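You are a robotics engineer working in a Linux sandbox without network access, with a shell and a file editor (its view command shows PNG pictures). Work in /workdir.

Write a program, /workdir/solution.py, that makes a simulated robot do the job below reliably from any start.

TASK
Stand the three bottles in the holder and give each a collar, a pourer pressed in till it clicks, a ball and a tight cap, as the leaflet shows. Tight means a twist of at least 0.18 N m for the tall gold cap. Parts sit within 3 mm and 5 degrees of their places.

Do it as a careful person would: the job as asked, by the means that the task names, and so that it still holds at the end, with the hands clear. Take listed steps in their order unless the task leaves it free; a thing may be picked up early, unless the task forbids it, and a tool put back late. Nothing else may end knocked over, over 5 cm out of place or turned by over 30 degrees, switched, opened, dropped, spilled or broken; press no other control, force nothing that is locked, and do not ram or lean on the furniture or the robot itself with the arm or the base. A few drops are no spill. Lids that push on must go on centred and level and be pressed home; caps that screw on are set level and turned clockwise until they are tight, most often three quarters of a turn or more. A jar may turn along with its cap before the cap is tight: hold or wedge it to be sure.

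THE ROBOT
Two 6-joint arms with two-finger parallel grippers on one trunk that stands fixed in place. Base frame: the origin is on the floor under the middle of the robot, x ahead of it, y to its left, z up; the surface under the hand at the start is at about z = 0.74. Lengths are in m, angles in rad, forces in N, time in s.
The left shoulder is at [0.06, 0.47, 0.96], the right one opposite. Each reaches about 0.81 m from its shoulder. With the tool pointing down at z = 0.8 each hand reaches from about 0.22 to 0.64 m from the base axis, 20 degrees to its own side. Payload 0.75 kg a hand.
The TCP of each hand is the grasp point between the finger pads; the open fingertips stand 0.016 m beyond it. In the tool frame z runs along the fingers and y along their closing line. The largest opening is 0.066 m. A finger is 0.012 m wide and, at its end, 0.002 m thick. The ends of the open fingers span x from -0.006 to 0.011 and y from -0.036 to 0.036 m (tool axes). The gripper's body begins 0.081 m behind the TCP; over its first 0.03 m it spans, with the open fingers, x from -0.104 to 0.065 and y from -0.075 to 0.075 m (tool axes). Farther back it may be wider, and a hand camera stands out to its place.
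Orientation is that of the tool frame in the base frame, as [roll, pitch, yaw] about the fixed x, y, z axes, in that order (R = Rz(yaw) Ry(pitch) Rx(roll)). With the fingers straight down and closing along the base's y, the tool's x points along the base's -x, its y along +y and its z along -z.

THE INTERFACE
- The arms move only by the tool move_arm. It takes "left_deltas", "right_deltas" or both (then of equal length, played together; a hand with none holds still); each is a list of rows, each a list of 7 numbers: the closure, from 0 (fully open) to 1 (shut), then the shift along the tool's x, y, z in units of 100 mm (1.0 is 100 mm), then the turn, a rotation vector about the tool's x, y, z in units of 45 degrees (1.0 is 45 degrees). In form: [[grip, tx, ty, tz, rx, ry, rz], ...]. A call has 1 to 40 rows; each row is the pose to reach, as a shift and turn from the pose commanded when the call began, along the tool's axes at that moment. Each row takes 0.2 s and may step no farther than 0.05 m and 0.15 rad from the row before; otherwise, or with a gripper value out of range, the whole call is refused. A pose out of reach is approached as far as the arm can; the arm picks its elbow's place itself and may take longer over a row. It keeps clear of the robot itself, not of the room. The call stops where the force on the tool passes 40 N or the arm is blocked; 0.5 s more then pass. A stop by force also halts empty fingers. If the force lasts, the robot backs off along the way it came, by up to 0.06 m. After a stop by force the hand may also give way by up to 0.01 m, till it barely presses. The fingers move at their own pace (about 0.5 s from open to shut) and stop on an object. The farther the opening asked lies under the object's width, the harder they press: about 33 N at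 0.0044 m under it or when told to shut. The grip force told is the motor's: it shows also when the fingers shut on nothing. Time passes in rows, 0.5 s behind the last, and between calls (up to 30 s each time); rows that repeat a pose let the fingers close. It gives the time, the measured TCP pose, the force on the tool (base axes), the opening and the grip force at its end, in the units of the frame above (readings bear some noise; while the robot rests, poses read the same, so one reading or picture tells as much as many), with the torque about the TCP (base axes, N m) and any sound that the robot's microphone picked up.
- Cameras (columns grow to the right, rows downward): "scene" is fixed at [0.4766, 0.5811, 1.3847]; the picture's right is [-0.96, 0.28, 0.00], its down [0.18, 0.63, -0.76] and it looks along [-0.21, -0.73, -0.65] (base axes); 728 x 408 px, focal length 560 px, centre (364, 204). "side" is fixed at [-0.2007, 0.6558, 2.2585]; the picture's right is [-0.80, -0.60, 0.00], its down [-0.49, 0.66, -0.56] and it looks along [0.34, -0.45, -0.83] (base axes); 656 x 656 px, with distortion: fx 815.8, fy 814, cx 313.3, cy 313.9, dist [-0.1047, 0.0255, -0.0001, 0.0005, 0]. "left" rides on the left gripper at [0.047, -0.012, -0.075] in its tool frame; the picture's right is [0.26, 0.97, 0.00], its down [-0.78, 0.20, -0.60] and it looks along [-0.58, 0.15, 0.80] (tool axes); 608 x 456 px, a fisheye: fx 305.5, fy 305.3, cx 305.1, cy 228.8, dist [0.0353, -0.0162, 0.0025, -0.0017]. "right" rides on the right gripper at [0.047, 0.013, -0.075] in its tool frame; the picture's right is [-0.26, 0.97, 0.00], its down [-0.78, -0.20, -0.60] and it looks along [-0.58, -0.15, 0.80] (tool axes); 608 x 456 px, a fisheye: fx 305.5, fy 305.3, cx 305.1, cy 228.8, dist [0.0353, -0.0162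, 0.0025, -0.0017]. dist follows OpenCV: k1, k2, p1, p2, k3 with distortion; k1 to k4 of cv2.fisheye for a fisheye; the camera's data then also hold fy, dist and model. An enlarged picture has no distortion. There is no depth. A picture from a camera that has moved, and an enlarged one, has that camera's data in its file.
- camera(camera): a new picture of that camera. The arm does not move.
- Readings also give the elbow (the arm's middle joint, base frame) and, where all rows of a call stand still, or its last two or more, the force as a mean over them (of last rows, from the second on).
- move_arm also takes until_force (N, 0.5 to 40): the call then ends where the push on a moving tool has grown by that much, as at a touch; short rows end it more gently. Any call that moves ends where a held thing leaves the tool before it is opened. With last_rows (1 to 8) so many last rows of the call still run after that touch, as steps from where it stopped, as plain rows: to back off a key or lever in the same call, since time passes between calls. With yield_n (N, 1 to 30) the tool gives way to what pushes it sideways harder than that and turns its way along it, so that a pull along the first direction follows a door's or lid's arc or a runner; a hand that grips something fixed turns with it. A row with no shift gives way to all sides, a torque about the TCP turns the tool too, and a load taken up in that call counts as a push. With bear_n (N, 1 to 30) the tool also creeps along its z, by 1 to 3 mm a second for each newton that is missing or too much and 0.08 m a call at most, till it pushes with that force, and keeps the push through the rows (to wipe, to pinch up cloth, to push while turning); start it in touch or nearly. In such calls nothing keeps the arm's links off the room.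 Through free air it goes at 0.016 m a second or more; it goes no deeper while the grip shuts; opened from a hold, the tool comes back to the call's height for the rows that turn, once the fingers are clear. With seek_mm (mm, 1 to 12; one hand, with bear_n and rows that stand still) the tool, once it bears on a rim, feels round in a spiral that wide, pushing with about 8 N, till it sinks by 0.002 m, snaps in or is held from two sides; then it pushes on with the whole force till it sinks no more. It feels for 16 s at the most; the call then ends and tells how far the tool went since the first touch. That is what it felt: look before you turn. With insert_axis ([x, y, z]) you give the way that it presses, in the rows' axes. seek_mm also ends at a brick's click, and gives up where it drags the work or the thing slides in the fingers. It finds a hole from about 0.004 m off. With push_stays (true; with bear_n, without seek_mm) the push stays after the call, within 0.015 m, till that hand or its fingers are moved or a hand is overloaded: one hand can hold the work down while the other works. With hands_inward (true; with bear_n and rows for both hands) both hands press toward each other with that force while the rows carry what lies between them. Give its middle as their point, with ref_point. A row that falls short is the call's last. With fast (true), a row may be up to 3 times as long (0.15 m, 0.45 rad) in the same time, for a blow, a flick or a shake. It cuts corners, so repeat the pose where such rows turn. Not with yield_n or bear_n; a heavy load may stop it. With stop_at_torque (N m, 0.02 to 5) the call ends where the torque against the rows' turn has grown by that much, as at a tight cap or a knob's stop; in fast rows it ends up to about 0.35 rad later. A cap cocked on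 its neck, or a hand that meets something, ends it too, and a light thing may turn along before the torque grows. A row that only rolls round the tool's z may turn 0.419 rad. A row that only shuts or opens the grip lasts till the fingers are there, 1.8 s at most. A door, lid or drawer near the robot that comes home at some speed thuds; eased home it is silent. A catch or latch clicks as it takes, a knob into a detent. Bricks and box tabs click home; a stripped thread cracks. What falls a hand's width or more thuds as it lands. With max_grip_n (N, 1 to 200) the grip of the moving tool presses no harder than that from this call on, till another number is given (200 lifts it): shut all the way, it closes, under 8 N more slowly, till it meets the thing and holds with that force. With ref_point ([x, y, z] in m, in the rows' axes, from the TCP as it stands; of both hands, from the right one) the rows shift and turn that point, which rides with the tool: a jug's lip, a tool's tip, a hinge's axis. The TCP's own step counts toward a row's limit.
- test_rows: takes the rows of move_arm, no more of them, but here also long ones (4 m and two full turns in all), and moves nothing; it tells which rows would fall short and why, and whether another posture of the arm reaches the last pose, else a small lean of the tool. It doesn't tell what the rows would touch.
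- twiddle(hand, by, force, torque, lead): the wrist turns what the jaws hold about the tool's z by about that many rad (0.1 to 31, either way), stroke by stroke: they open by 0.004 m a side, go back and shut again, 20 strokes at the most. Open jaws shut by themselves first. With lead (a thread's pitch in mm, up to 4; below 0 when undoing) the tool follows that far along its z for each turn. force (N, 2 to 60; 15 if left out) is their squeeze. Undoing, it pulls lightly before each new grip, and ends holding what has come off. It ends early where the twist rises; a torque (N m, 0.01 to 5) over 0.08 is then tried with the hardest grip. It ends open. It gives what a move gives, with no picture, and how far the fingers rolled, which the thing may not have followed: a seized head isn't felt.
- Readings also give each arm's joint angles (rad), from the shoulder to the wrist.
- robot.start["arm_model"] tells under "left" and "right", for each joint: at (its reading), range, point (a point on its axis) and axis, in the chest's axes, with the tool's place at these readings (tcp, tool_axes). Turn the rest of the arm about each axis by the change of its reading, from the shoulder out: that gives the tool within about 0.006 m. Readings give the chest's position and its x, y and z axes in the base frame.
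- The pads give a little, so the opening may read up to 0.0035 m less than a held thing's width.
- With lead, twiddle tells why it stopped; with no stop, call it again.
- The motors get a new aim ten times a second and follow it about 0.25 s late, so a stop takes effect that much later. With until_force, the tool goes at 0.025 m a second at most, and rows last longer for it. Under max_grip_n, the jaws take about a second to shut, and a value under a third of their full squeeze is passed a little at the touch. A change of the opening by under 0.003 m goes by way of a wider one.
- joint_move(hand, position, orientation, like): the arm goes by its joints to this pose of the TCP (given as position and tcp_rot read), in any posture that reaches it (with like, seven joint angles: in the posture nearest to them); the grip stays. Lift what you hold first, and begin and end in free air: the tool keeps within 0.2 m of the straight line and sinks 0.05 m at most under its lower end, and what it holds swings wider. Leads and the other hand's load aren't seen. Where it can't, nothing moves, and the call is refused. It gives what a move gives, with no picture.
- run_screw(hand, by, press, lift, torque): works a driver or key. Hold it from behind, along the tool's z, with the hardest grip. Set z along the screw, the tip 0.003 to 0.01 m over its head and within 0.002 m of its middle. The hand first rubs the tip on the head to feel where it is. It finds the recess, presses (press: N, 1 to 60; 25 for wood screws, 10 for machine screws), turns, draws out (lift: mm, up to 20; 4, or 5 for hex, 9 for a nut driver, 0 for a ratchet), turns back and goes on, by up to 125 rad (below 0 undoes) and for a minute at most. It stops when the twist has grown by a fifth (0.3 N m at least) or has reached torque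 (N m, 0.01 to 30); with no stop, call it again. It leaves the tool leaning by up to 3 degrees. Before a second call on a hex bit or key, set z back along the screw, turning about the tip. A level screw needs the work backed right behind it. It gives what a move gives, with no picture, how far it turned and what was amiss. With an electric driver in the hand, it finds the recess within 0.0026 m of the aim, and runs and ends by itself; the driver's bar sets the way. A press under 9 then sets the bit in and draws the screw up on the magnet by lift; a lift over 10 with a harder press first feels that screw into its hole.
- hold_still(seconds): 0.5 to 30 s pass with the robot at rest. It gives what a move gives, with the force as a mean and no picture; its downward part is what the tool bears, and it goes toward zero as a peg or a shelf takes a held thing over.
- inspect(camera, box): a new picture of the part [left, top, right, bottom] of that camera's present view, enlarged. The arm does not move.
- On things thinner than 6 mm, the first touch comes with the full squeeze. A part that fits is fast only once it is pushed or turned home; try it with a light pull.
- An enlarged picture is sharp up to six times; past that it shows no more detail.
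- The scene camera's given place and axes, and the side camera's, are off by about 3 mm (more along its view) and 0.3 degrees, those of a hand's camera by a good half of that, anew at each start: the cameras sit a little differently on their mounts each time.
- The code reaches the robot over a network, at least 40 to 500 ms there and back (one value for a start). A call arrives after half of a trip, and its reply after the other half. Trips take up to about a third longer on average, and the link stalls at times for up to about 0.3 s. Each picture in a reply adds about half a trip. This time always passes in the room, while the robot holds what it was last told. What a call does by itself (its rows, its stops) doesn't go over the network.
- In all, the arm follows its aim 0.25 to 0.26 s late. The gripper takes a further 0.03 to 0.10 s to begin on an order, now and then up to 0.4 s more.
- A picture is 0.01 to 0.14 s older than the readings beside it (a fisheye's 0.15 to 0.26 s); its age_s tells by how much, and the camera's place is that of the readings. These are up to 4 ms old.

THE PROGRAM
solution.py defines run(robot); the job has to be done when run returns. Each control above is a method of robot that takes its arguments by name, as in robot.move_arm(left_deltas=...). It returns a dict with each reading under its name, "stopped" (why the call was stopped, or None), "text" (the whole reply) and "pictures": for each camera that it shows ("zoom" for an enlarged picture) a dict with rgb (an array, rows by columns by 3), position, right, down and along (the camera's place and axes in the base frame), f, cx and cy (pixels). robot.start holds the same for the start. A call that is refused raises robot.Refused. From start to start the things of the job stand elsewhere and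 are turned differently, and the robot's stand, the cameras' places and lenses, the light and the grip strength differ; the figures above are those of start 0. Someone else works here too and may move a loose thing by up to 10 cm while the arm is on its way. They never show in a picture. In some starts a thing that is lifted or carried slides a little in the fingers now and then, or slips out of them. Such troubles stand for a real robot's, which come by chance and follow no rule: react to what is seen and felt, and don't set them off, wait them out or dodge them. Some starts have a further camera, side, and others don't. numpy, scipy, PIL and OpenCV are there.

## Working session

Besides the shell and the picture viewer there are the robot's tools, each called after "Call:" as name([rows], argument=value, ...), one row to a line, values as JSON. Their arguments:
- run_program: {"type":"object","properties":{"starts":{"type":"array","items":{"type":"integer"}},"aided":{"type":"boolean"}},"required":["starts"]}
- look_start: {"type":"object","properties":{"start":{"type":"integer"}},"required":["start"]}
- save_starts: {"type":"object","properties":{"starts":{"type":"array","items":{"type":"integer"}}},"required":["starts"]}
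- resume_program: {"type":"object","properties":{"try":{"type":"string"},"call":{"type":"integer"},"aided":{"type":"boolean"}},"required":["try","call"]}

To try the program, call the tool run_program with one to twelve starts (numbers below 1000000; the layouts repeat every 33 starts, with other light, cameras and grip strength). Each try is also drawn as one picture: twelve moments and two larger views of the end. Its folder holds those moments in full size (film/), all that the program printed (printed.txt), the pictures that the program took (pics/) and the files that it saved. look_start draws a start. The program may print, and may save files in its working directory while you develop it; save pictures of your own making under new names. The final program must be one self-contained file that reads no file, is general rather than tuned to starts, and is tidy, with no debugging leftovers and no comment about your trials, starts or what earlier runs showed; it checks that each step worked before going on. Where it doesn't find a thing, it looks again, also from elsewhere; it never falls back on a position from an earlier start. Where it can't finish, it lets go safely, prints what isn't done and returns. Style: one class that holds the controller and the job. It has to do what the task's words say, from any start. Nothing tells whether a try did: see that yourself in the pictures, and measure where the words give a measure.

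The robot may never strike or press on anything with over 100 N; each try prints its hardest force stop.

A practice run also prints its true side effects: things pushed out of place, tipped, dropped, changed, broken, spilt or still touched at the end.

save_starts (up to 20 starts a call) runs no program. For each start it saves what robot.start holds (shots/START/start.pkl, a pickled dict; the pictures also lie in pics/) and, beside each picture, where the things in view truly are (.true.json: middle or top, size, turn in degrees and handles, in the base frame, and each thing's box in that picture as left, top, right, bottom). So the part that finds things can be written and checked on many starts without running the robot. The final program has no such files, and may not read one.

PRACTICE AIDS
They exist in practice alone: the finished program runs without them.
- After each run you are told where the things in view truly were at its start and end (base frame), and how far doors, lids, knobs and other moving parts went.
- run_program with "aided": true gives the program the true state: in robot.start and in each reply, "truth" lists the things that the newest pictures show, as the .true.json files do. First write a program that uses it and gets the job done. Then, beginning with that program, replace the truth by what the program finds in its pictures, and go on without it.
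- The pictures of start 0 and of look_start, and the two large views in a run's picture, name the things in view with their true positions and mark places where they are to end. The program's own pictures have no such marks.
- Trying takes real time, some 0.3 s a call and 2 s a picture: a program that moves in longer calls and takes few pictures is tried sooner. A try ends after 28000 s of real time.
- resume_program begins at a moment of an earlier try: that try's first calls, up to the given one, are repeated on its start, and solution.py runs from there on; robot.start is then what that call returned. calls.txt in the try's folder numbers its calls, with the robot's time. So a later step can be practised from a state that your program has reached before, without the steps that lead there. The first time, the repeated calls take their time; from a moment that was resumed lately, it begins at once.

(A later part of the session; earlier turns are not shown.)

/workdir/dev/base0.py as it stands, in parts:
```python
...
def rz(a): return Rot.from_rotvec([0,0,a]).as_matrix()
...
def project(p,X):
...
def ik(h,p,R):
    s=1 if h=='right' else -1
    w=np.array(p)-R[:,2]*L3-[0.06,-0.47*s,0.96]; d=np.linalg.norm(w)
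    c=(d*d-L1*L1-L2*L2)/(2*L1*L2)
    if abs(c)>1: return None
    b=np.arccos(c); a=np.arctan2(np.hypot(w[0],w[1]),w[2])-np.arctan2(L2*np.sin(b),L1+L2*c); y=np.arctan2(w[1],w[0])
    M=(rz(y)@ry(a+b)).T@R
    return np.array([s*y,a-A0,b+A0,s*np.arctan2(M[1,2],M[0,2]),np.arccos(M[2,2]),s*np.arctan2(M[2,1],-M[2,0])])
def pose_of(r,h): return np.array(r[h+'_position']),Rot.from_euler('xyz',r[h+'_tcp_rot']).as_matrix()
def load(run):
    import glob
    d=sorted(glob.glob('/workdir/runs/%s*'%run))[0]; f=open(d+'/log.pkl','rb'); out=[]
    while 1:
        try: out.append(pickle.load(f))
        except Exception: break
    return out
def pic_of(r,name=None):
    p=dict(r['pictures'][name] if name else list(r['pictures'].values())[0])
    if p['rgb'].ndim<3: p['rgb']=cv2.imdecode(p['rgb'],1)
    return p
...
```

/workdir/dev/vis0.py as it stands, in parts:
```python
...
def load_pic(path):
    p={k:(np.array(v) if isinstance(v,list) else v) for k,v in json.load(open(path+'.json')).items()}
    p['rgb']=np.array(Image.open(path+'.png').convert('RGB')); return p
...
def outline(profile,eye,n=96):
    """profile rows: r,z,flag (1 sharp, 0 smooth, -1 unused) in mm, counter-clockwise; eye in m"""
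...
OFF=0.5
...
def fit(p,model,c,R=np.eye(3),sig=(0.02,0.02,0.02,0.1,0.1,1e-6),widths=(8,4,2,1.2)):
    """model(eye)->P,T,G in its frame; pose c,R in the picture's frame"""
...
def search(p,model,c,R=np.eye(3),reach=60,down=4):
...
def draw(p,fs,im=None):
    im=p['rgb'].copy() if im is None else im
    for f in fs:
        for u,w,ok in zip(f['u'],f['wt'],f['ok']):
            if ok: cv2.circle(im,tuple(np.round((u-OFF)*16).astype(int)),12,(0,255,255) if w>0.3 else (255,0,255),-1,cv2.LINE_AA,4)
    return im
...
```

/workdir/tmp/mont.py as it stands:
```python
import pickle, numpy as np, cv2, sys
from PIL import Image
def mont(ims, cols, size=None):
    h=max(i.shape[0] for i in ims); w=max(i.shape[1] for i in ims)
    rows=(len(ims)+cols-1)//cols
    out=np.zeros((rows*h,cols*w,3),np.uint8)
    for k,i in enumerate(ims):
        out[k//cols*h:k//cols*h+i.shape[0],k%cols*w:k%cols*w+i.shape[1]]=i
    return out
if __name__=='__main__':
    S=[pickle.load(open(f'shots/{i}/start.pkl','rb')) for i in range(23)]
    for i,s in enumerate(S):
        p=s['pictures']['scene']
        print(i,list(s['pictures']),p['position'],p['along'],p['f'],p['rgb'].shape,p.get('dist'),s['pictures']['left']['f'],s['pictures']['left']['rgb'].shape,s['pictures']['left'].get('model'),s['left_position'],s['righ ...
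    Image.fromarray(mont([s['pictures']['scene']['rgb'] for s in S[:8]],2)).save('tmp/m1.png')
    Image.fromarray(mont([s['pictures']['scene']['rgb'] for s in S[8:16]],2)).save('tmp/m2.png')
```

View /workdir/tmp/m1.png

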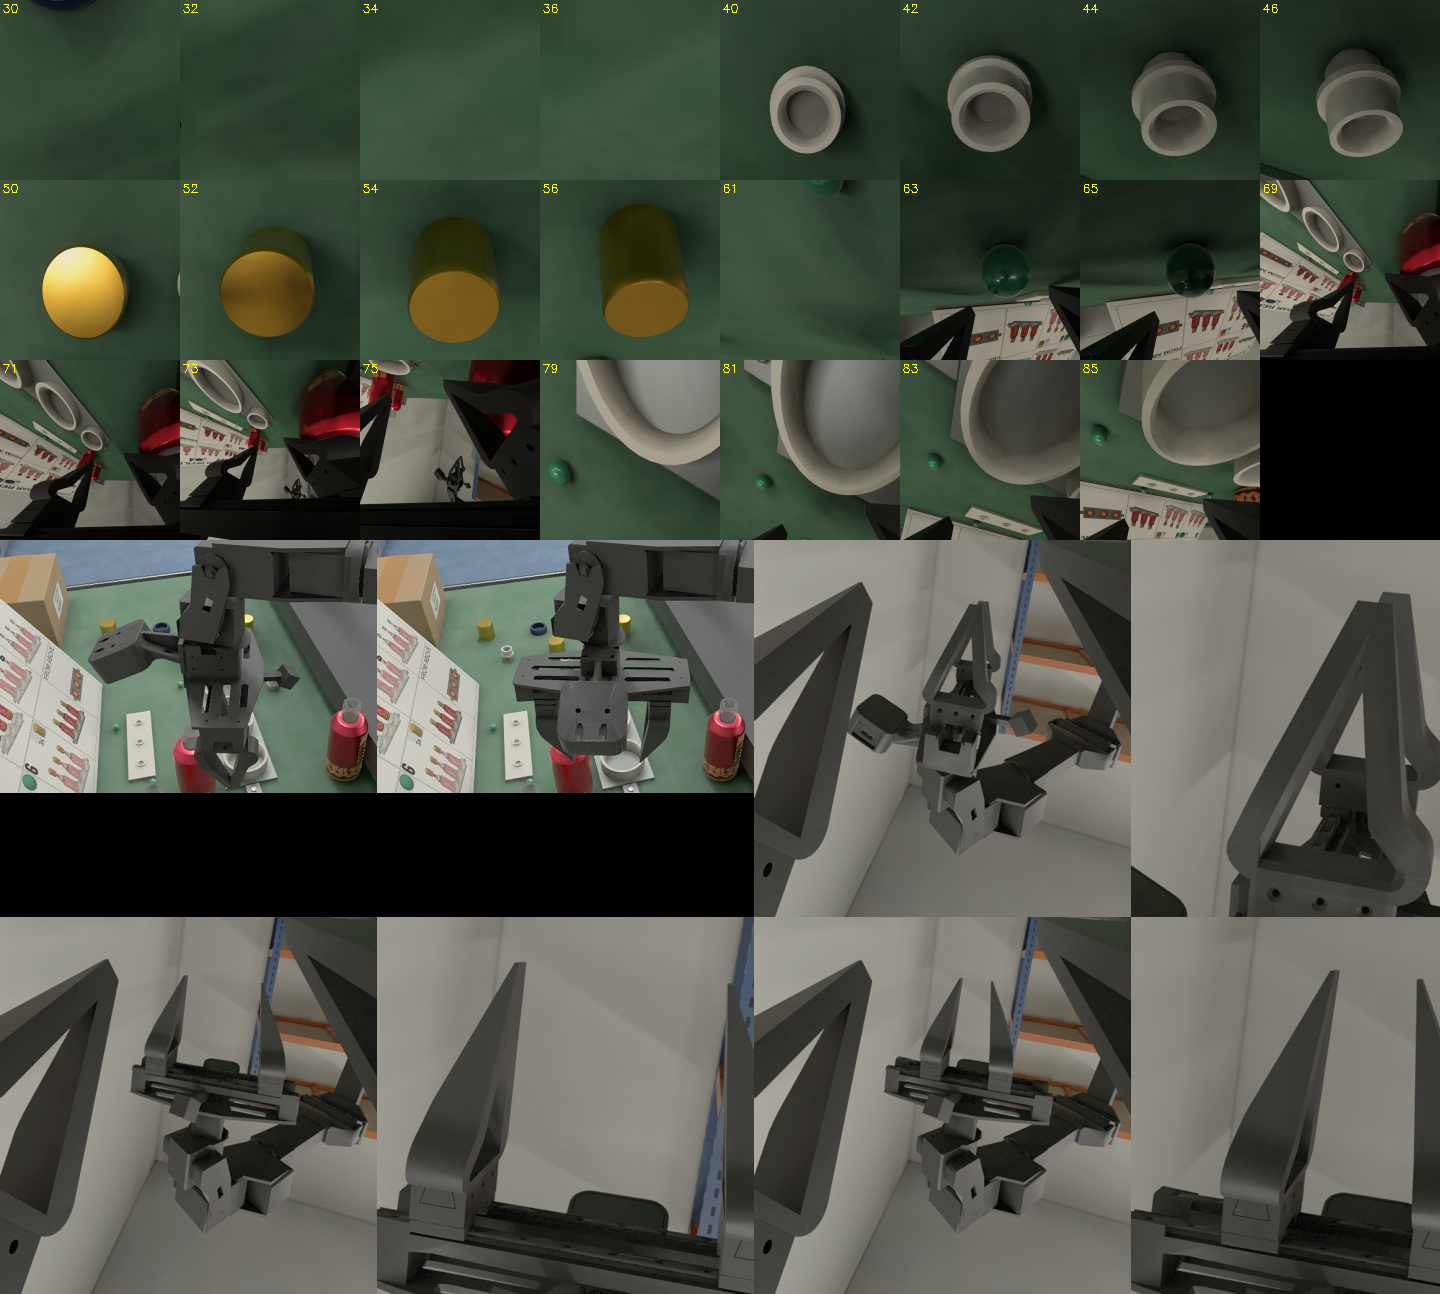

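```bash
cd /workdir; cat > tmp/v.py <<'E'
import sys; sys.path.insert(0,'dev'); sys.path.insert(0,'tmp')
from vis0 import *
L=load('007'); prev=None
for n,name,kw,r in L:
    if 'time' in r: last=r
    if 'truth' in r and n<80:
        T={tuple(t['centre']):t['name'] for t in r['truth']}
        if prev is None: prev=dict(T)
        new={k:v for k,v in T.items() if k not in prev}; prev.update(T)
        if new: print(n,'moved',new)
    if name=='note' and 'cmd' in kw and 27<n<70:
        p,R=pose_of(last,'right'); pc,Rc=kw['cmd']
        print(n,last['time'],p,np.round((p-pc)*1e3),np.round(np.degrees(Rot.from_matrix(R@Rc.T).magnitude())),last['right_joint angles'][3:],[l[:150] for l in last['text'].split('\n')[17:] if not l.startswith(('chest','right joints allow','stops so'))])
E
python tmp/v.py
```

```text
28 moved {(0.74, -0.5, 0.805): 'closure carton'}
28 21.0 [ 0.3858 -0.5006  0.9521] [-4.  3. -8.] 2.0 [1.962, 0.0, 1.229, 0.003] []
29 moved {(0.331, -0.49, 0.747): 'neck collar'}
29 23.0 [ 0.4168 -0.5054  0.7922] [-3.  2. -1.] 1.0 [2.056, 0.0, 0.728, 0.0] ['right_joint angles: [-0.099, 0.37, 0.0, 2.056, 0.0, 0.728, 0.0]', 'right_elbow: [0.2229, -0.486, 1.2181]']
30 moved {(0.311, -0.484, 0.747): 'neck collar'}
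31 moved {(0.303, -0.482, 0.746): 'neck collar'}
31 24.4 [ 0.3866 -0.5023  0.7727] [ -3.   2. -10.] 2.0 [2.162, 0.0, 0.646, 0.0] ['right_joint angles: [-0.099, 0.368, 0.0, 2.162, 0.0, 0.646, 0.0]', 'right_elbow: [0.2229, -0.486, 1.2181]']
33 26.2 [ 0.3654 -0.5016  0.7919] [-5.  0. -9.] 2.0 [2.501, -0.003, 0.169, -0.002] ['right_joint angles: [-0.103, 0.155, 0.0, 2.501, -0.003, 0.169, -0.002]', 'right_elbow: [0.165, -0.4808, 1.247]']
35 27.9 [ 0.3501 -0.4997  0.8052] [-0.  0. -1.] 0.0 [2.793, -0.007, -0.475, 0.0] ['right_joint angles: [-0.103, 0.124, 0.0, 2.793, -0.007, -0.475, 0.0]', 'right_elbow: [0.156, -0.4799, 1.25]']
37 29.9 [ 0.3865 -0.5064  0.9557] [-4. -2. -4.] 0.0 [1.969, 0.0, 1.213, -0.01] []
38 32.5 [ 0.255  -0.1493  0.9546] [-2. -5. -5.] 1.0 [1.782, 0.0, 1.258, 0.005] []
39 34.3 [ 0.2726 -0.1205  0.8058] [ 0. -2. -1.] 1.0 [1.831, 0.0, 0.867, -0.002] ['right_joint angles: [1.025, 0.457, 0.0, 1.831, 0.0, 0.867, -0.002]', 'right_elbow: [0.1561, -0.3111, 1.2031]']
41 35.7 [ 0.2547 -0.1496  0.7837] [ -2.  -6. -13.] 3.0 [1.963, 0.0, 0.78, -0.003] ['right_joint angles: [1.025, 0.443, 0.0, 1.963, 0.0, 0.78, -0.003]', 'right_elbow: [0.155, -0.314, 1.2061]']
43 37.5 [ 0.2446 -0.1644  0.8051] [ -2.  -3. -10.] 2.0 [2.311, 0.014, 0.302, -0.012] ['right_joint angles: [1.025, 0.216, 0.0, 2.311, 0.014, 0.302, -0.012]', 'right_elbow: [0.124, -0.365, 1.24]']
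45 38.8 [ 0.2397 -0.1745  0.8092] [  3.   4. -11.] 10.0 [2.499, 0.01, -0.042, -0.007] ["right hand out of reach, approached as far as the arm can: row 3 (row 3: the arm would meet the robot's body; short by 0.008 m and 0.14 rad)"]
47 40.8 [ 0.2682 -0.1249  0.9458] [ 11.  19. -14.] 8.0 [1.562, 0.003, 1.429, -0.003] []
48 42.6 [ 0.4309 -0.2803  0.9561] [11. 24. -4.] 9.0 [1.489, -0.068, 1.464, 0.075] []
49 44.4 [ 0.4478 -0.2847  0.819 ] [ 1.  7. -0.] 8.0 [1.625, -0.079, 1.098, 0.082] ['right_joint angles: [0.478, 0.545, 0.0, 1.625, -0.079, 1.098, 0.082]', 'right_elbow: [0.243, -0.375, 1.1861]']
51 45.7 [ 0.4155 -0.3031  0.7977] [ -5.   1. -11.] 10.0 [1.78, -0.082, 1.012, 0.086] ['right_joint angles: [0.475, 0.511, 0.0, 1.78, -0.082, 1.012, 0.086]', 'right_elbow: [0.2371, -0.3792, 1.1918]']
53 47.5 [ 0.401  -0.3077  0.8185] [-1.  5. -9.] 10.0 [2.129, -0.155, 0.565, 0.166] ['right_joint angles: [0.489, 0.264, 0.0, 2.129, -0.155, 0.565, 0.166]', 'right_elbow: [0.1801, -0.4059, 1.234]']
55 49.3 [ 0.3875 -0.3161  0.8286] [ 4.  5. -3.] 10.0 [2.449, -1.34, 0.106, 1.356] ['right_joint angles: [0.496, 0.122, 0.0, 2.449, -1.34, 0.106, 1.356]', 'right_elbow: [0.1441, -0.4239, 1.2511]']
57 50.2 [ 0.386  -0.3159  0.8279] [ -34.  -12. -132.] 32.0 [2.452, -1.346, 0.106, 1.356] ["right hand out of reach, approached as far as the arm can: row 1 (row 1: the arm can't take that pose from this posture; short by 0.021 m and 0.105 ra"]
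58 51.4 [ 0.392  -0.21    0.8629] [-45. -16. -97.] 33.0 [2.183, -0.764, 0.353, 0.789] []
59 moved {(0.525, -0.057, 0.744): 'ball rest'}
59 53.4 [ 0.5102 -0.1475  0.7661] [ 49.  29. -27.] 36.0 [1.696, -0.935, 0.239, 0.904] ['right_joint angles: [0.691, 0.705, 0.0, 1.696, -0.935, 0.239, 0.904]', 'right_elbow: [0.245, -0.3171, 1.1501]']
60 moved {(0.567, -0.107, 0.746): 'valve ball', (0.528, -0.056, 0.744): 'ball rest'}
60 54.7 [ 0.5062 -0.1478  0.7619] [ 69.  46. -21.] 39.0 [1.751, -1.415, 0.192, 1.419] ['right_joint angles: [0.693, 0.705, 0.0, 1.751, -1.415, 0.192, 1.419]', 'right_elbow: [0.244, -0.317, 1.15]']
62 56.7 [ 0.4841 -0.1694  0.7582] [ 63.  36. -43.] 39.0 [2.042, -2.854, 0.66, 2.841] ['right_joint angles: [0.684, 0.733, 0.0, 2.042, -2.854, 0.66, 2.841]', 'right_elbow: [0.25, -0.3151, 1.143]']
64 58.0 [ 0.4794 -0.169   0.767 ] [ 75.  49. -39.] 28.0 [2.093, -2.955, 0.887, 2.923] ['stopped in row 3 (right hand): the force on the tool passed its limit at 47 N (the readings are from after the stop); the commanded pose is now the me']
66 60.4 [ 0.4393 -0.1731  0.9055] [  2.  21. -54.] 26.0 [1.799, -0.342, 0.681, 0.353] []
67 moved {(0.204, 0.063, 0.817): 'small red bottle'}
67 62.6 [0.2712 0.046  0.8688] [ 33.  29. -91.] 28.0 [1.319, -0.524, 0.983, 0.393] []
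68 moved {(0.204, 0.089, 0.815): 'small red bottle'}
68 63.8 [0.2773 0.0694 0.866 ] [ 36.  43. -64.] 29.0 [1.223, -0.517, 0.97, 0.38] ['right_joint angles: [1.328, 0.714, 0.0, 1.223, -0.517, 0.97, 0.38]', 'right_elbow: [0.118, -0.2358, 1.1482]']
70 moved {(0.205, 0.09, 0.815): 'small red bottle'}
72 moved {(0.204, 0.073, 0.819): 'small red bottle'}
74 moved {(0.204, 0.09, 0.815): 'small red bottle'}
76 moved {(0.205, 0.109, 0.819): 'small red bottle'}
77 moved {(0.204, 0.091, 0.815): 'small red bottle'}
```

```bash
cd /workdir; cat > tmp/dim.py <<'E'
import sys; sys.path.insert(0,'dev'); sys.path.insert(0,'tmp')
from vis0 import *
from mont import mont
D='runs/005_start0/pics/'
L7={n:r for n,name,kw,r in load('007') if name=='inspect'}
def multi(prs):
    def m(e):
        o=[outline(pr,e) for pr in prs]
        return np.vstack([a[0] for a in o]),np.vstack([a[1] for a in o]),np.concatenate([a[2]+1000*k for k,a in enumerate(o)])
    return m
def shape_fit(fn,x,views,iters=8,fixed=()):
    x=np.array(x,float); x0=x.copy(); st=[]
    for p,c in views: st.append([search(p,multi(fn(x)),np.r_[c,0.74],reach=100 if p['f']<3000 else 50),np.eye(3)])
    for it in range(iters):
        prs=fn(x); H=np.diag([1e6 if k in fixed else 1 for k in range(len(x))]).astype(float); g=H@(x0-x); fs=[]
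        dV=[[(np.array(b)-np.array(a))[:,:2] for a,b in zip(prs,fn(x+e))] for e in np.eye(len(x))]
        for (p,_),s in zip(views,st):
            sc=p['f']>3000; sig=np.array((.01,.01,.01,.002,.002,1e-6) if sc else (.02,.02,.02,.1,.1,1e-6))
            f=fit(p,multi(prs),s[0],np.eye(3) if sc else s[1],sig=sig,widths=[(8,8),(6,),(5,),(4,),(3,),(2,)][min(it,5)] if not sc else [(5,5),(4,),(3,),(2,),(1.5,),(1.2,)][min(it,5)]); s[:]=f['c'],f['R']; fs.append(f)
            P=f['P']; er=P*[1,1,0]; er/=np.linalg.norm(er,axis=1)[:,None]; Jl=f['J'][:,:3]@f['R']; jr,jz=(Jl*er).sum(1)*1e-3,Jl[:,2]*1e-3
            K=np.zeros((len(P),len(x)))
            for i,G in enumerate(f['G']):
                k,G=divmod(G,1000); pr=np.array(prs[k])[:,:2]
                a=G%100; b=(a+1)%len(pr); t=0 if G<100 else np.linalg.norm([np.hypot(*P[i,:2])*1e3-pr[a,0],P[i,2]*1e3-pr[a,1]])/np.linalg.norm(pr[b]-pr[a])
                for j in range(len(x)): d=dV[j][k][a]*(1-t)+dV[j][k][b]*t; K[i,j]=jr[i]*d[0]+jz[i]*d[1]
            J=f['J']; w=f['wt'][:,None]; A=np.linalg.inv(J.T@(J*w)+np.diag(1/sig**2)); B=K.T@(J*w)
            H+=K.T@(K*w)-B@A@B.T; g+=K.T@(w[:,0]*f['res'])
        x=x+np.linalg.solve(H,g)
    print('x',x.round(2),'sd',np.sqrt(np.diag(np.linalg.inv(H))).round(2))
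    for (p,c),f in zip(views,fs): print('   ',np.round((f['c']-np.r_[c,.74])*1e3,1),np.degrees(Rot.from_matrix(f['R']).as_rotvec()).round(1),'%.2f'%f['score'])
    return [crop(p,f) for (p,c),f in zip(views,fs)]
def crop(p,f,S=180):
    u=f['u'][f['ok']]; ce=(u.max(0)+u.min(0))/2; h=np.ptp(u,axis=0).max()*0.55; k=S/h
    im=cv2.warpAffine((255*(p['rgb']/255.)**.7).astype(np.uint8),np.array([[k,0,S-ce[0]*k],[0,k,S-ce[1]*k]]),(2*S,2*S),flags=cv2.INTER_CUBIC)
    g=dict(f); g['u']=((f['u']-OFF-ce)*k+S+OFF)[::2]; g['wt']=f['wt'][::2]; g['ok']=f['ok'][::2]
    return draw(p,[g],im)
if __name__=='__main__':
    Z=lambda n:load_pic(D+n+'_zoom'); Y=lambda n:pic_of(L7[n]); ims=[]
    ims+=shape_fit(lambda x:[[(x[4],0,1),(20,0,1),(20,x[0],0),(x[1],x[2],1),(x[3],x[2],1)]],[9,18,13,14,14],[(Z(n),[0.317,-0.258]) for n in('004','015')]+[(Z('006'),[0.45,-0.406])])[:2]
    ims+=shape_fit(lambda x:[[(0,0,0),(x[0],0,1),(x[1],x[2],0),(x[1],x[3],-1),(13,x[3],1),(13,x[4],1),(x[5],x[4],1),(x[5],27,1),(x[6],27,1),(x[7],x[8],0),(x[7],15,-1),(0,15,0)]],[8,9.3,3,12,14,11,8.8,7.2,23],[(Z('005'),[0.257,-0.144])]+[(Y(n),[0.257,-0.144]) for n in(42,46,40,44)])[:3]
    ims+=shape_fit(lambda x:[[(0,0,0),(17.5,0,1),(17.5,x[0],0),(x[1],x[2],1),(0,x[2],0)]],[37,16.6,39],[(Z('006'),[0.42,-0.304])]+[(Y(n),[0.42,-0.304]) for n in(56,50,52,54)])[1:2]
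    ims+=shape_fit(lambda x:[[(0,0,0),(29.5,0,1),(29.5,x[0],0),(x[1],x[2],0),(x[3],x[4],1),(0,x[4],0)],[(x[5],x[4],-1),(x[3],x[4],-1),(x[6],150,1),(x[5],150,1)]],[105,21,118,13.3,121,9.5,13],[(Z('007'),[0.447,0.079]),(Z('039'),[0.238,0.017]),(Z('005'),[0.238,0.017]),(Z('008'),[0.447,0.079])])
    ims+=shape_fit(lambda x:[[(x[0],6,1),(x[1],6,1),(x[1],x[2],1),(x[3],x[2],1),(x[0],x[4],0)]],[30.5,37,28,33,20],[(Z('009'),[0.358,-0.013]),(Y(5),[0.365,-0.1]),(Y(27),[0.365,-0.1])],fixed=(1,))[:2]
    Image.fromarray(mont(ims,4)).save('tmp/m1.png')
E
python tmp/dim.py
```

```text
x [ 8.7  17.98 13.   14.02 14.56] sd [0.17 0.03 0.07 0.02 0.06]
    [ 2.1  2.4 -6.9] [-0. -0. -0.] 0.88
    [ 1.9 -0.4 -3.7] [-0.2 -1.3  0. ] 0.74
    [ 2.2  2.5 -6.2] [-0.  -0.1 -0. ] 0.87
x [ 7.66  9.12  2.47 11.95 14.54 10.98  8.93  7.13 22.79] sd [0.03 0.03 0.08 0.03 0.02 0.01 0.01 0.02 0.1 ]
    [ 3.2  4.9 -5.4] [ 0.  -0.1 -0. ] 0.86
    [ 1.2  1.  -1.1] [ 0.2 -1.   0. ] 0.80
    [-1.   2.1  0.3] [-0.4 -1.7  0. ] 0.84
    [ 3.7  0.1 -1.5] [ 0.  -1.2  0. ] 0.88
    [ 0.1  1.6 -0.3] [-0.3 -1.5  0. ] 0.80
x [36.32 16.49 38.54] sd [0.11 0.02 0.07]
    [ 2.8  4.8 -4.6] [-0.  -0.1 -0. ] 0.85
    [-2.9  3.8 -0.8] [-1.4 -0.6  0. ] 0.86
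    [ 3.6 -1.1 -1.2] [-0.4 -0.7  0. ] 0.87
    [ 1.8  0.3 -1. ] [-0.2 -0.6  0. ] 0.85
    [ 1.6  1.8 -0.3] [-0.8 -0.9  0. ] 0.85
x [107.91  21.01 118.46  13.55 120.72   9.46  13.55] sd [0.1  0.53 0.55 0.02 0.05 0.02 0.02]
    [ 2.7  0.8 -8.2] [-0.1 -0.1 -0. ] 0.71
    [ 7.4 -0.3 -4.5] [-0.2 -1.5 -0. ] 0.82
    [ 1.5  0.7 -9.3] [-0.  -0.1 -0. ] 0.75
    [2.9 2.1 0.8] [ 0. -0.  0.] 0.64
x [30.87 37.   28.15 32.88 20.26] sd [0.06 0.   0.16 0.04 0.85]
    [11.9 -5.4 -8.7] [0. 0. 0.] 0.22
    [  5.9 -29.    0.1] [-11.   -1.    0.1] 0.24
    [  6.4 -27.6  -1.2] [-7.2 -3.1  0.1] 0.26
```

View /workdir/tmp/m1.png

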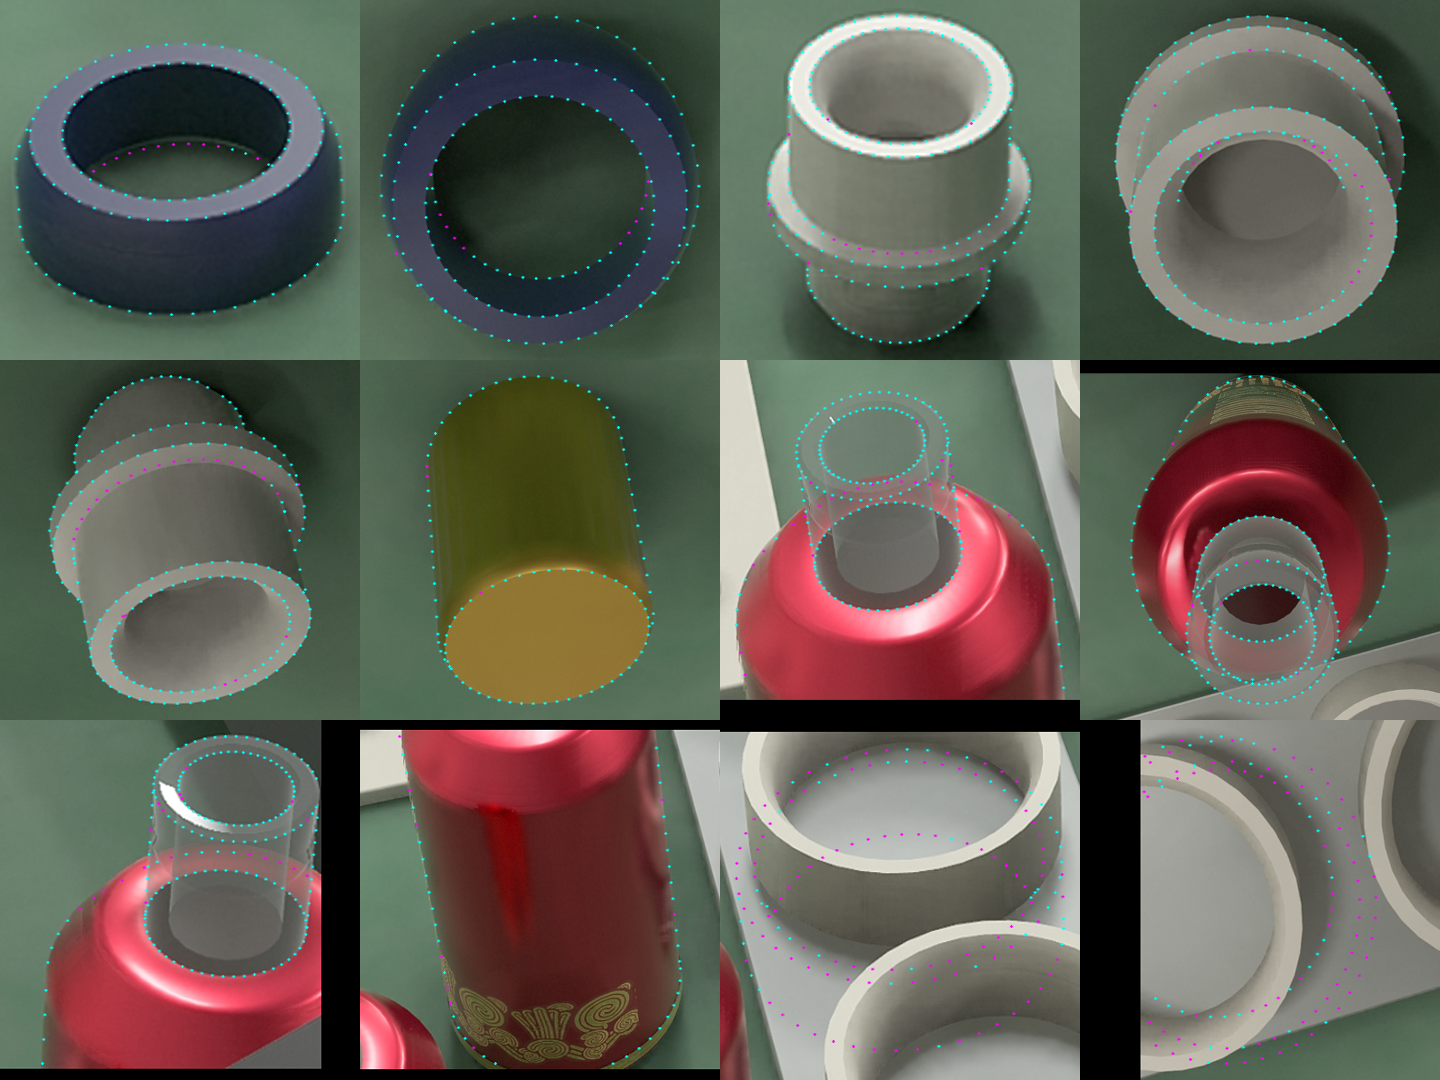

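```bash
cd /workdir; cat >> dev/vis0.py <<'E'
COLLAR=[(15.5,0,-1),(20,0,1),(20,9,0),(18,13,1),(14,13,1),(14,1.5,0)]
POURER=[(0,0,0),(7.65,0,1),(9.15,2.5,0),(9.15,12,-1),(13,12,1),(13,14.5,1),(11,14.5,-1),(11,27,1),(8.95,27,1),(7.15,23,0),(7.15,14.5,-1),(0,14.5,0)]
CAP=[(0,0,0),(17.5,0,1),(17.5,36.5,0),(16.5,38.5,1),(0,38.5,0)]
BODY=[(0,0,0),(29.5,0,1),(29.5,108,0),(21,118.5,0),(13.5,120.8,1),(0,120.8,0)]
NECK=[(9.5,120.8,-1),(13.5,120.8,-1),(13.5,150,1),(9.5,150,1)]
def multi(prs,offs=None):
    def m(e):
        of=np.zeros((len(prs),3)) if offs is None else np.array(offs)
        o=[outline(pr,e-d) for pr,d in zip(prs,of)]
        return np.vstack([a[0]+d for a,d in zip(o,of)]),np.vstack([a[1] for a in o]),np.concatenate([a[2]+1000*k for k,a in enumerate(o)])
    return m
def on_plane(p,u,z):
    d=p['along']+p['right']*(u[0]-p['cx'])/p['f']+p['down']*(u[1]-p['cy'])/p['f']
    return p['position']+d*(z-p['position'][2])/d[2]
E
cat > tmp/dim2.py <<'E'
from dim import *
s=pickle.load(open('shots/0/start.pkl','rb'))['pictures']['scene']
C=[on_plane(s,u,0.77) for u in((311,203),(323,239),(337,282))]; print(C)
p5=load_pic('runs/004_start5/pics/007_zoom')
C5=[on_plane(p5,u,0.77) for u in((192,277),(354,260),(514,242))]; print(C5)
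Z=lambda n:load_pic(D+n+'_zoom'); Y=lambda n:pic_of(L7[n])
p6=pic_of([r for n,name,kw,r in load('006_start0') if name=='inspect'][0])
ims=shape_fit(lambda x:[[(x[0],6,1),(x[1],6,1),(x[1],x[2],1),(x[3],x[2],1),(x[0],x[4],0)]],[30.5,36.5,28,33,20],[(Z('009'),C[2][:2]),(Z('009'),C[1][:2]),(Y(5),C[1][:2]),(p5,C5[1][:2]),(p5,C5[0][:2]),(p5,C5[2][:2])]+[(p6,c[:2]) for c in C],fixed=(1,))[:4]
Image.fromarray(mont(ims,4)).save('tmp/m1.png')
E
python tmp/dim2.py
```

```text
[array([ 0.3641, -0.1333,  0.77  ]), array([ 0.364, -0.043,  0.77 ]), array([0.3644, 0.0496, 0.77  ])]
[array([0.3645, 0.0511, 0.77  ]), array([ 0.3642, -0.0411,  0.77  ]), array([ 0.3646, -0.1329,  0.77  ])]
x [29.71 36.5  29.7  32.45 21.52] sd [0.03 0.   0.07 0.02 0.34]
    [-0.   3.1  2.9] [-0.  -0.1 -0. ] 0.84
    [0.3 4.9 3. ] [-0.  -0.1 -0. ] 0.81
    [-0.1 -8.5  1.2] [-0.4 -1.4  0. ] 0.78
    [-5.2  1.  15.8] [ 0.2 -0.6 -0. ] 0.87
    [-6.1 -0.1 17.6] [ 0.3 -0.5  0. ] 0.89
    [-6.8  2.3 17.8] [ 0.5 -0.2 -0. ] 0.87
    [0.1 4.6 3. ] [ 0.1 -0.1  0. ] 0.92
    [0.4 5.7 3.6] [ 0.2 -0.2  0. ] 0.89
    [0.1 3.1 3. ] [-0.1 -0.4 -0. ] 0.88
```

View /workdir/tmp/m1.png

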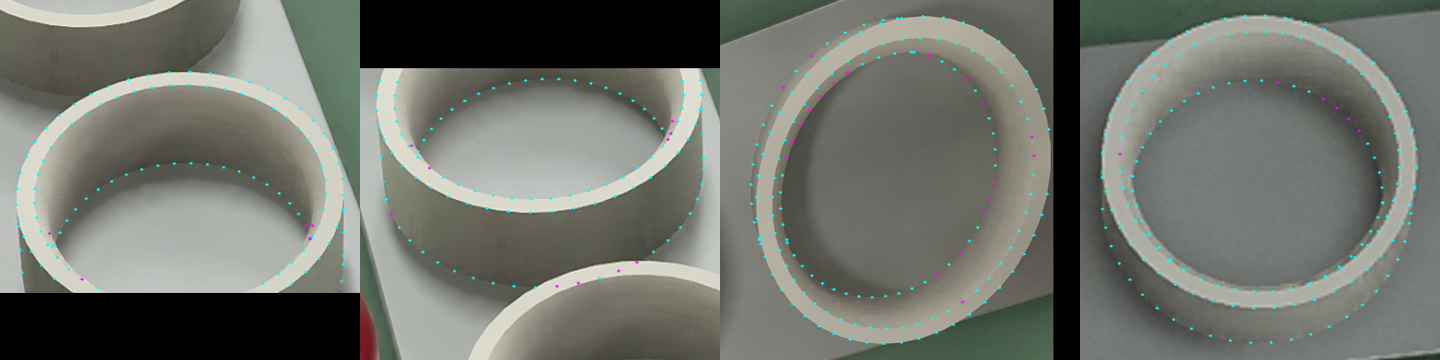

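```bash
cd /workdir; cat >> dev/vis0.py <<'E'
RING=[(30,6,1),(37,6,1),(37,30,1),(32.9,30,1),(30,22,0)]
E
cat > tmp/tp.py <<'E'
import sys; sys.path.insert(0,'dev'); sys.path.insert(0,'tmp')
from vis0 import *
from mont import mont
def scene_model(truth,rings,p,c0):
    prs=[];offs=[]
    for t in truth:
        k={'small red bottle':[BODY,NECK],'neck collar':[COLLAR],'pourer':[POURER],'tall gold cap':[CAP]}.get(t['name'],[])
        for pr in k: prs.append(pr); offs.append([*t['centre'][:2],0.74])
    for r in rings: prs.append(RING); offs.append([*r,0.74])
    offs=np.array(offs); u=project(p,offs); k=(abs(u-[304,228])<[310,240]).all(1)&((offs-p['position'])@p['along']>0)
    return multi([a for a,b in zip(prs,k) if b],offs[k]-c0),k.sum()
def finger_free(ims):
    m=np.max([cv2.GaussianBlur(i,(0,0),1.5).astype(int).max(2) for i in ims],0)
    return cv2.erode((m>85).astype(np.uint8),np.ones((9,9),np.uint8))
if __name__=='__main__':
  out={}; ims=[]
  for run in ('006_start0','006_start5'):
    L=load(run); truth=L[0][3]['truth']; rings=[(0.365,-0.132),(0.365,-0.04),(0.365,0.052)]
    for h in ('right','left'):
        V=[]
        for n,name,kw,r in L:
            if 'time' in r: last=r
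            if name=='note' and 'cmd' in kw and kw['hand']==h: cmd=kw['cmd']
            if name=='camera' and kw['camera']==h: V.append((n,pic_of(r),last,cmd))
        free=finger_free([v[1]['rgb'] for v in V]); res=[]
        for n,p,last,cmd in V:
            p['free']=free; tp,R=pose_of(last,h); m,k=scene_model(truth,rings,p,tp)
            if k<3: continue
            P=m(p['position']-tp); mm=lambda e:P
            best=max((fit(p,mm,tp+d,widths=(12,8,4,2),sig=(.02,.02,.02,.1,.1,.1)) for d in np.array([[0,0,0],[1,0,0],[-1,0,0],[0,1,0],[0,-1,0]])*0.012),key=lambda f:f['score'])
            f=fit(p,m,best['c'],best['R'],widths=(2,1.2,1),sig=(.1,.1,.1,.3,.3,.3))
            E=f['R'].T; dp=-E@(f['c']-tp); sd=np.sqrt(np.diag(np.linalg.inv(f['H']+1e-3*np.eye(6))))
            res.append(dict(n=n,E=E,dp=dp,H=f['H'],score=f['score'],last=last,cmd=cmd,cam={k:v for k,v in p.items() if k not in('rgb','soft','free')}))
            if len(res) in(3,14): ims.append(draw(p,[f]))
        out[run,h]=res
  pickle.dump(out,open('tmp/tp.pkl','wb')); Image.fromarray(mont(ims[1::2],2)).save('tmp/m1.png')
E
time python tmp/tp.py; cat > tmp/tp2.py <<'E'
from tp import *
O=pickle.load(open('tmp/tp.pkl','rb'))
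np.set_printoptions(formatter={'float':lambda x:'%5.1f'%x})
for (run,h),res in O.items():
    print(run,h,len(res))
    for a in res[:16 if h=='right' else 7]:
        p,R=pose_of(a['last'],h); q=ik(h,p,R); B=rz(q[0]*(1 if h=='right' else -1))
        print('%.2f'%a['score'],' '.join('%5.2f'%x for x in q),B.T@a['dp']*1e3,np.degrees(B.T@Rot.from_matrix(a['E']).as_rotvec()))
E
python tmp/tp2.py
```

```text
006_start0 right 38
0.46  0.90  0.44  1.21  0.01  1.55  0.90 [ -3.4  -0.7  11.4] [  1.9  -0.5  -2.6]
0.46  0.91  0.45  1.22  0.02  1.56  0.91 [ -1.9  -0.8  11.1] [  2.0  -0.3  -2.6]
0.44  0.90  0.45  1.22  0.01  1.55  0.90 [ -5.2   2.0  11.2] [  1.6  -0.7  -2.4]
0.46  0.89  0.45  1.19  0.00  1.55  0.89 [ -3.5   0.2  10.8] [  2.0  -0.3  -2.6]
0.49  0.88  0.45  1.18 -0.01  1.53  0.88 [ -3.4   0.7   6.6] [  1.8   0.0  -2.4]
0.56  0.87  0.44  1.15 -0.02  1.52  0.87 [ -2.4   1.1   2.0] [  1.6   0.5  -2.3]
0.57  0.88  0.44  1.16 -0.02  1.53  0.88 [ -2.2   0.9   2.8] [  1.5   0.3  -2.4]
0.52  0.89  0.44  1.18 -0.00  1.54  0.89 [ -3.4   0.3   5.9] [  1.6  -0.0  -2.4]
0.35  1.08  0.15  1.62  0.00  1.39 -1.04 [ -5.8  -1.1   2.1] [  0.2  -1.3  -3.4]
0.43  0.85  0.45  1.20 -0.00  1.51 -0.92 [ -5.2   5.8   5.0] [  0.8   0.4  -1.6]
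0.61  0.40  0.14  1.99  0.00  1.01 -0.80 [ -0.4  -0.4   7.5] [  0.8   0.3  -2.9]
0.39  1.13  0.57  0.97 -0.09  1.38  0.38 [ 15.7 -10.0   4.4] [  3.3   3.4  -3.6]
0.49  1.11  0.48  1.24  0.00  1.46 -0.39 [  4.1  -1.5   3.1] [  0.8  -0.8   0.1]
0.54  0.87  0.56  0.90 -0.00  1.66 -0.04 [ -4.6   4.9   1.5] [  1.2   0.5  -1.4]
0.55  0.47 -0.11  2.05 -0.00  1.22 -1.13 [ -0.4  -0.8   3.0] [  1.0   0.6  -2.7]
0.66  0.64  0.08  1.69 -0.00  1.38 -0.04 [ -3.6  -0.7   1.7] [  1.1   0.4  -1.9]
006_start0 left 14
0.52  0.83  0.32  1.43 -0.00  1.41  1.29 [ -1.5   1.4   7.9] [  2.6  -0.0  -1.8]
0.47  0.77  0.23  1.66  0.55  0.75 -0.92 [ -2.7  -3.4  -3.7] [  2.2  -0.1  -0.8]
0.46  0.46  0.24  1.50  0.01  1.43 -1.19 [  0.6  -4.8   6.3] [  3.6  -0.8  -0.3]
0.53  0.92  0.15  1.67 -0.12  0.70  0.20 [  3.2  -4.8   4.9] [  2.1   0.1  -1.4]
0.44  0.87  0.44  1.15  0.00  1.57 -1.48 [  2.2  -3.8   4.0] [  3.6  -1.3   0.5]
0.45  0.55 -0.03  1.80  0.00  1.41 -0.72 [  1.7  -2.3   5.0] [  4.1  -0.8  -1.1]
0.34  0.08 -0.14  2.03 -0.00  1.28 -0.98 [-16.3  -2.1  34.4] [  5.0  -0.1   0.6]
006_start5 right 37
0.51  0.90  0.44  1.20  0.01  1.55  0.89 [ -2.6  -8.6  13.8] [  5.6   0.6   0.9]
0.58  0.91  0.45  1.22  0.02  1.56  0.90 [ -3.0  -5.0   8.6] [  4.7   0.8   1.0]
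0.59  0.90  0.45  1.21  0.01  1.56  0.90 [ -3.0  -3.0   7.0] [  4.3   1.0   1.1]
0.53  0.89  0.45  1.19  0.00  1.54  0.89 [ -2.3  -8.3  13.0] [  5.6   0.8   0.9]
0.53  0.88  0.45  1.18 -0.01  1.53  0.88 [ -2.8  -7.8  12.9] [  5.3   0.7   0.9]
0.58  0.87  0.44  1.16 -0.03  1.51  0.87 [ -3.2  -4.0   7.3] [  4.3   1.0   1.2]
0.58  0.87  0.43  1.17 -0.02  1.52  0.88 [ -2.5  -5.4   7.6] [  4.4   1.0   1.2]
0.51  0.89  0.43  1.18 -0.00  1.53  0.89 [ -2.2  -8.6  13.6] [  5.5   0.7   0.9]
0.39  1.09  0.15  1.62 -0.00  1.38 -1.04 [ 10.1  -8.6  16.4] [  5.5   3.4   1.1]
0.40  0.85  0.45  1.19 -0.00  1.52 -0.93 [ 11.6   0.7  15.6] [  2.9   2.5   2.3]
0.58  0.40  0.15  1.97 -0.00  1.02 -0.80 [ -1.5  -0.3   3.8] [  3.2   1.1  -0.4]
0.47  1.13  0.56  0.99 -0.09  1.38  0.37 [ -5.9  -4.8   6.7] [  3.9   1.4   1.5]
0.50  1.11  0.47  1.25  0.00  1.46 -0.39 [  8.5  -0.9   6.6] [  3.6   1.4   0.7]
0.48  0.87  0.56  0.89  0.00  1.67 -0.03 [ -3.0  -2.8   7.5] [  3.9   1.3   2.0]
0.54  0.47 -0.11  2.04  0.00  1.22 -1.12 [ -2.3   0.8   3.9] [  3.7   1.0   0.2]
0.69  0.64  0.08  1.69 -0.00  1.38 -0.03 [ -1.1   0.5   4.7] [  3.7   1.4   0.7]
006_start5 left 15
0.51  0.83  0.32  1.42  0.00  1.41  1.29 [ -4.0   5.5   4.9] [ -0.2   0.8  -1.1]
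0.60  0.77  0.23  1.67  0.55  0.75 -0.92 [  2.0   4.6  -1.5] [  0.9   1.6  -1.9]
0.57  0.46  0.23  1.50  0.01  1.43 -1.19 [  0.7   0.2   1.2] [  0.9   1.5  -0.8]
0.42  0.92  0.15  1.69 -0.12  0.69  0.20 [  5.2   7.6   2.0] [ -0.9   3.8   0.2]
0.56  0.87  0.44  1.15  0.00  1.56 -1.48 [ -0.2   2.9  -0.1] [  1.1   1.3  -0.7]
0.56  0.54 -0.04  1.81 -0.00  1.40 -0.72 [  0.7   2.1   1.8] [  0.9   1.7  -0.9]
0.58  0.07 -0.14  2.02  0.00  1.29 -0.98 [  0.7  -2.0   3.8] [  0.8   2.0  -0.9]
real	1m34.419s
user	1m46.769s
sys	0m4.322s
```

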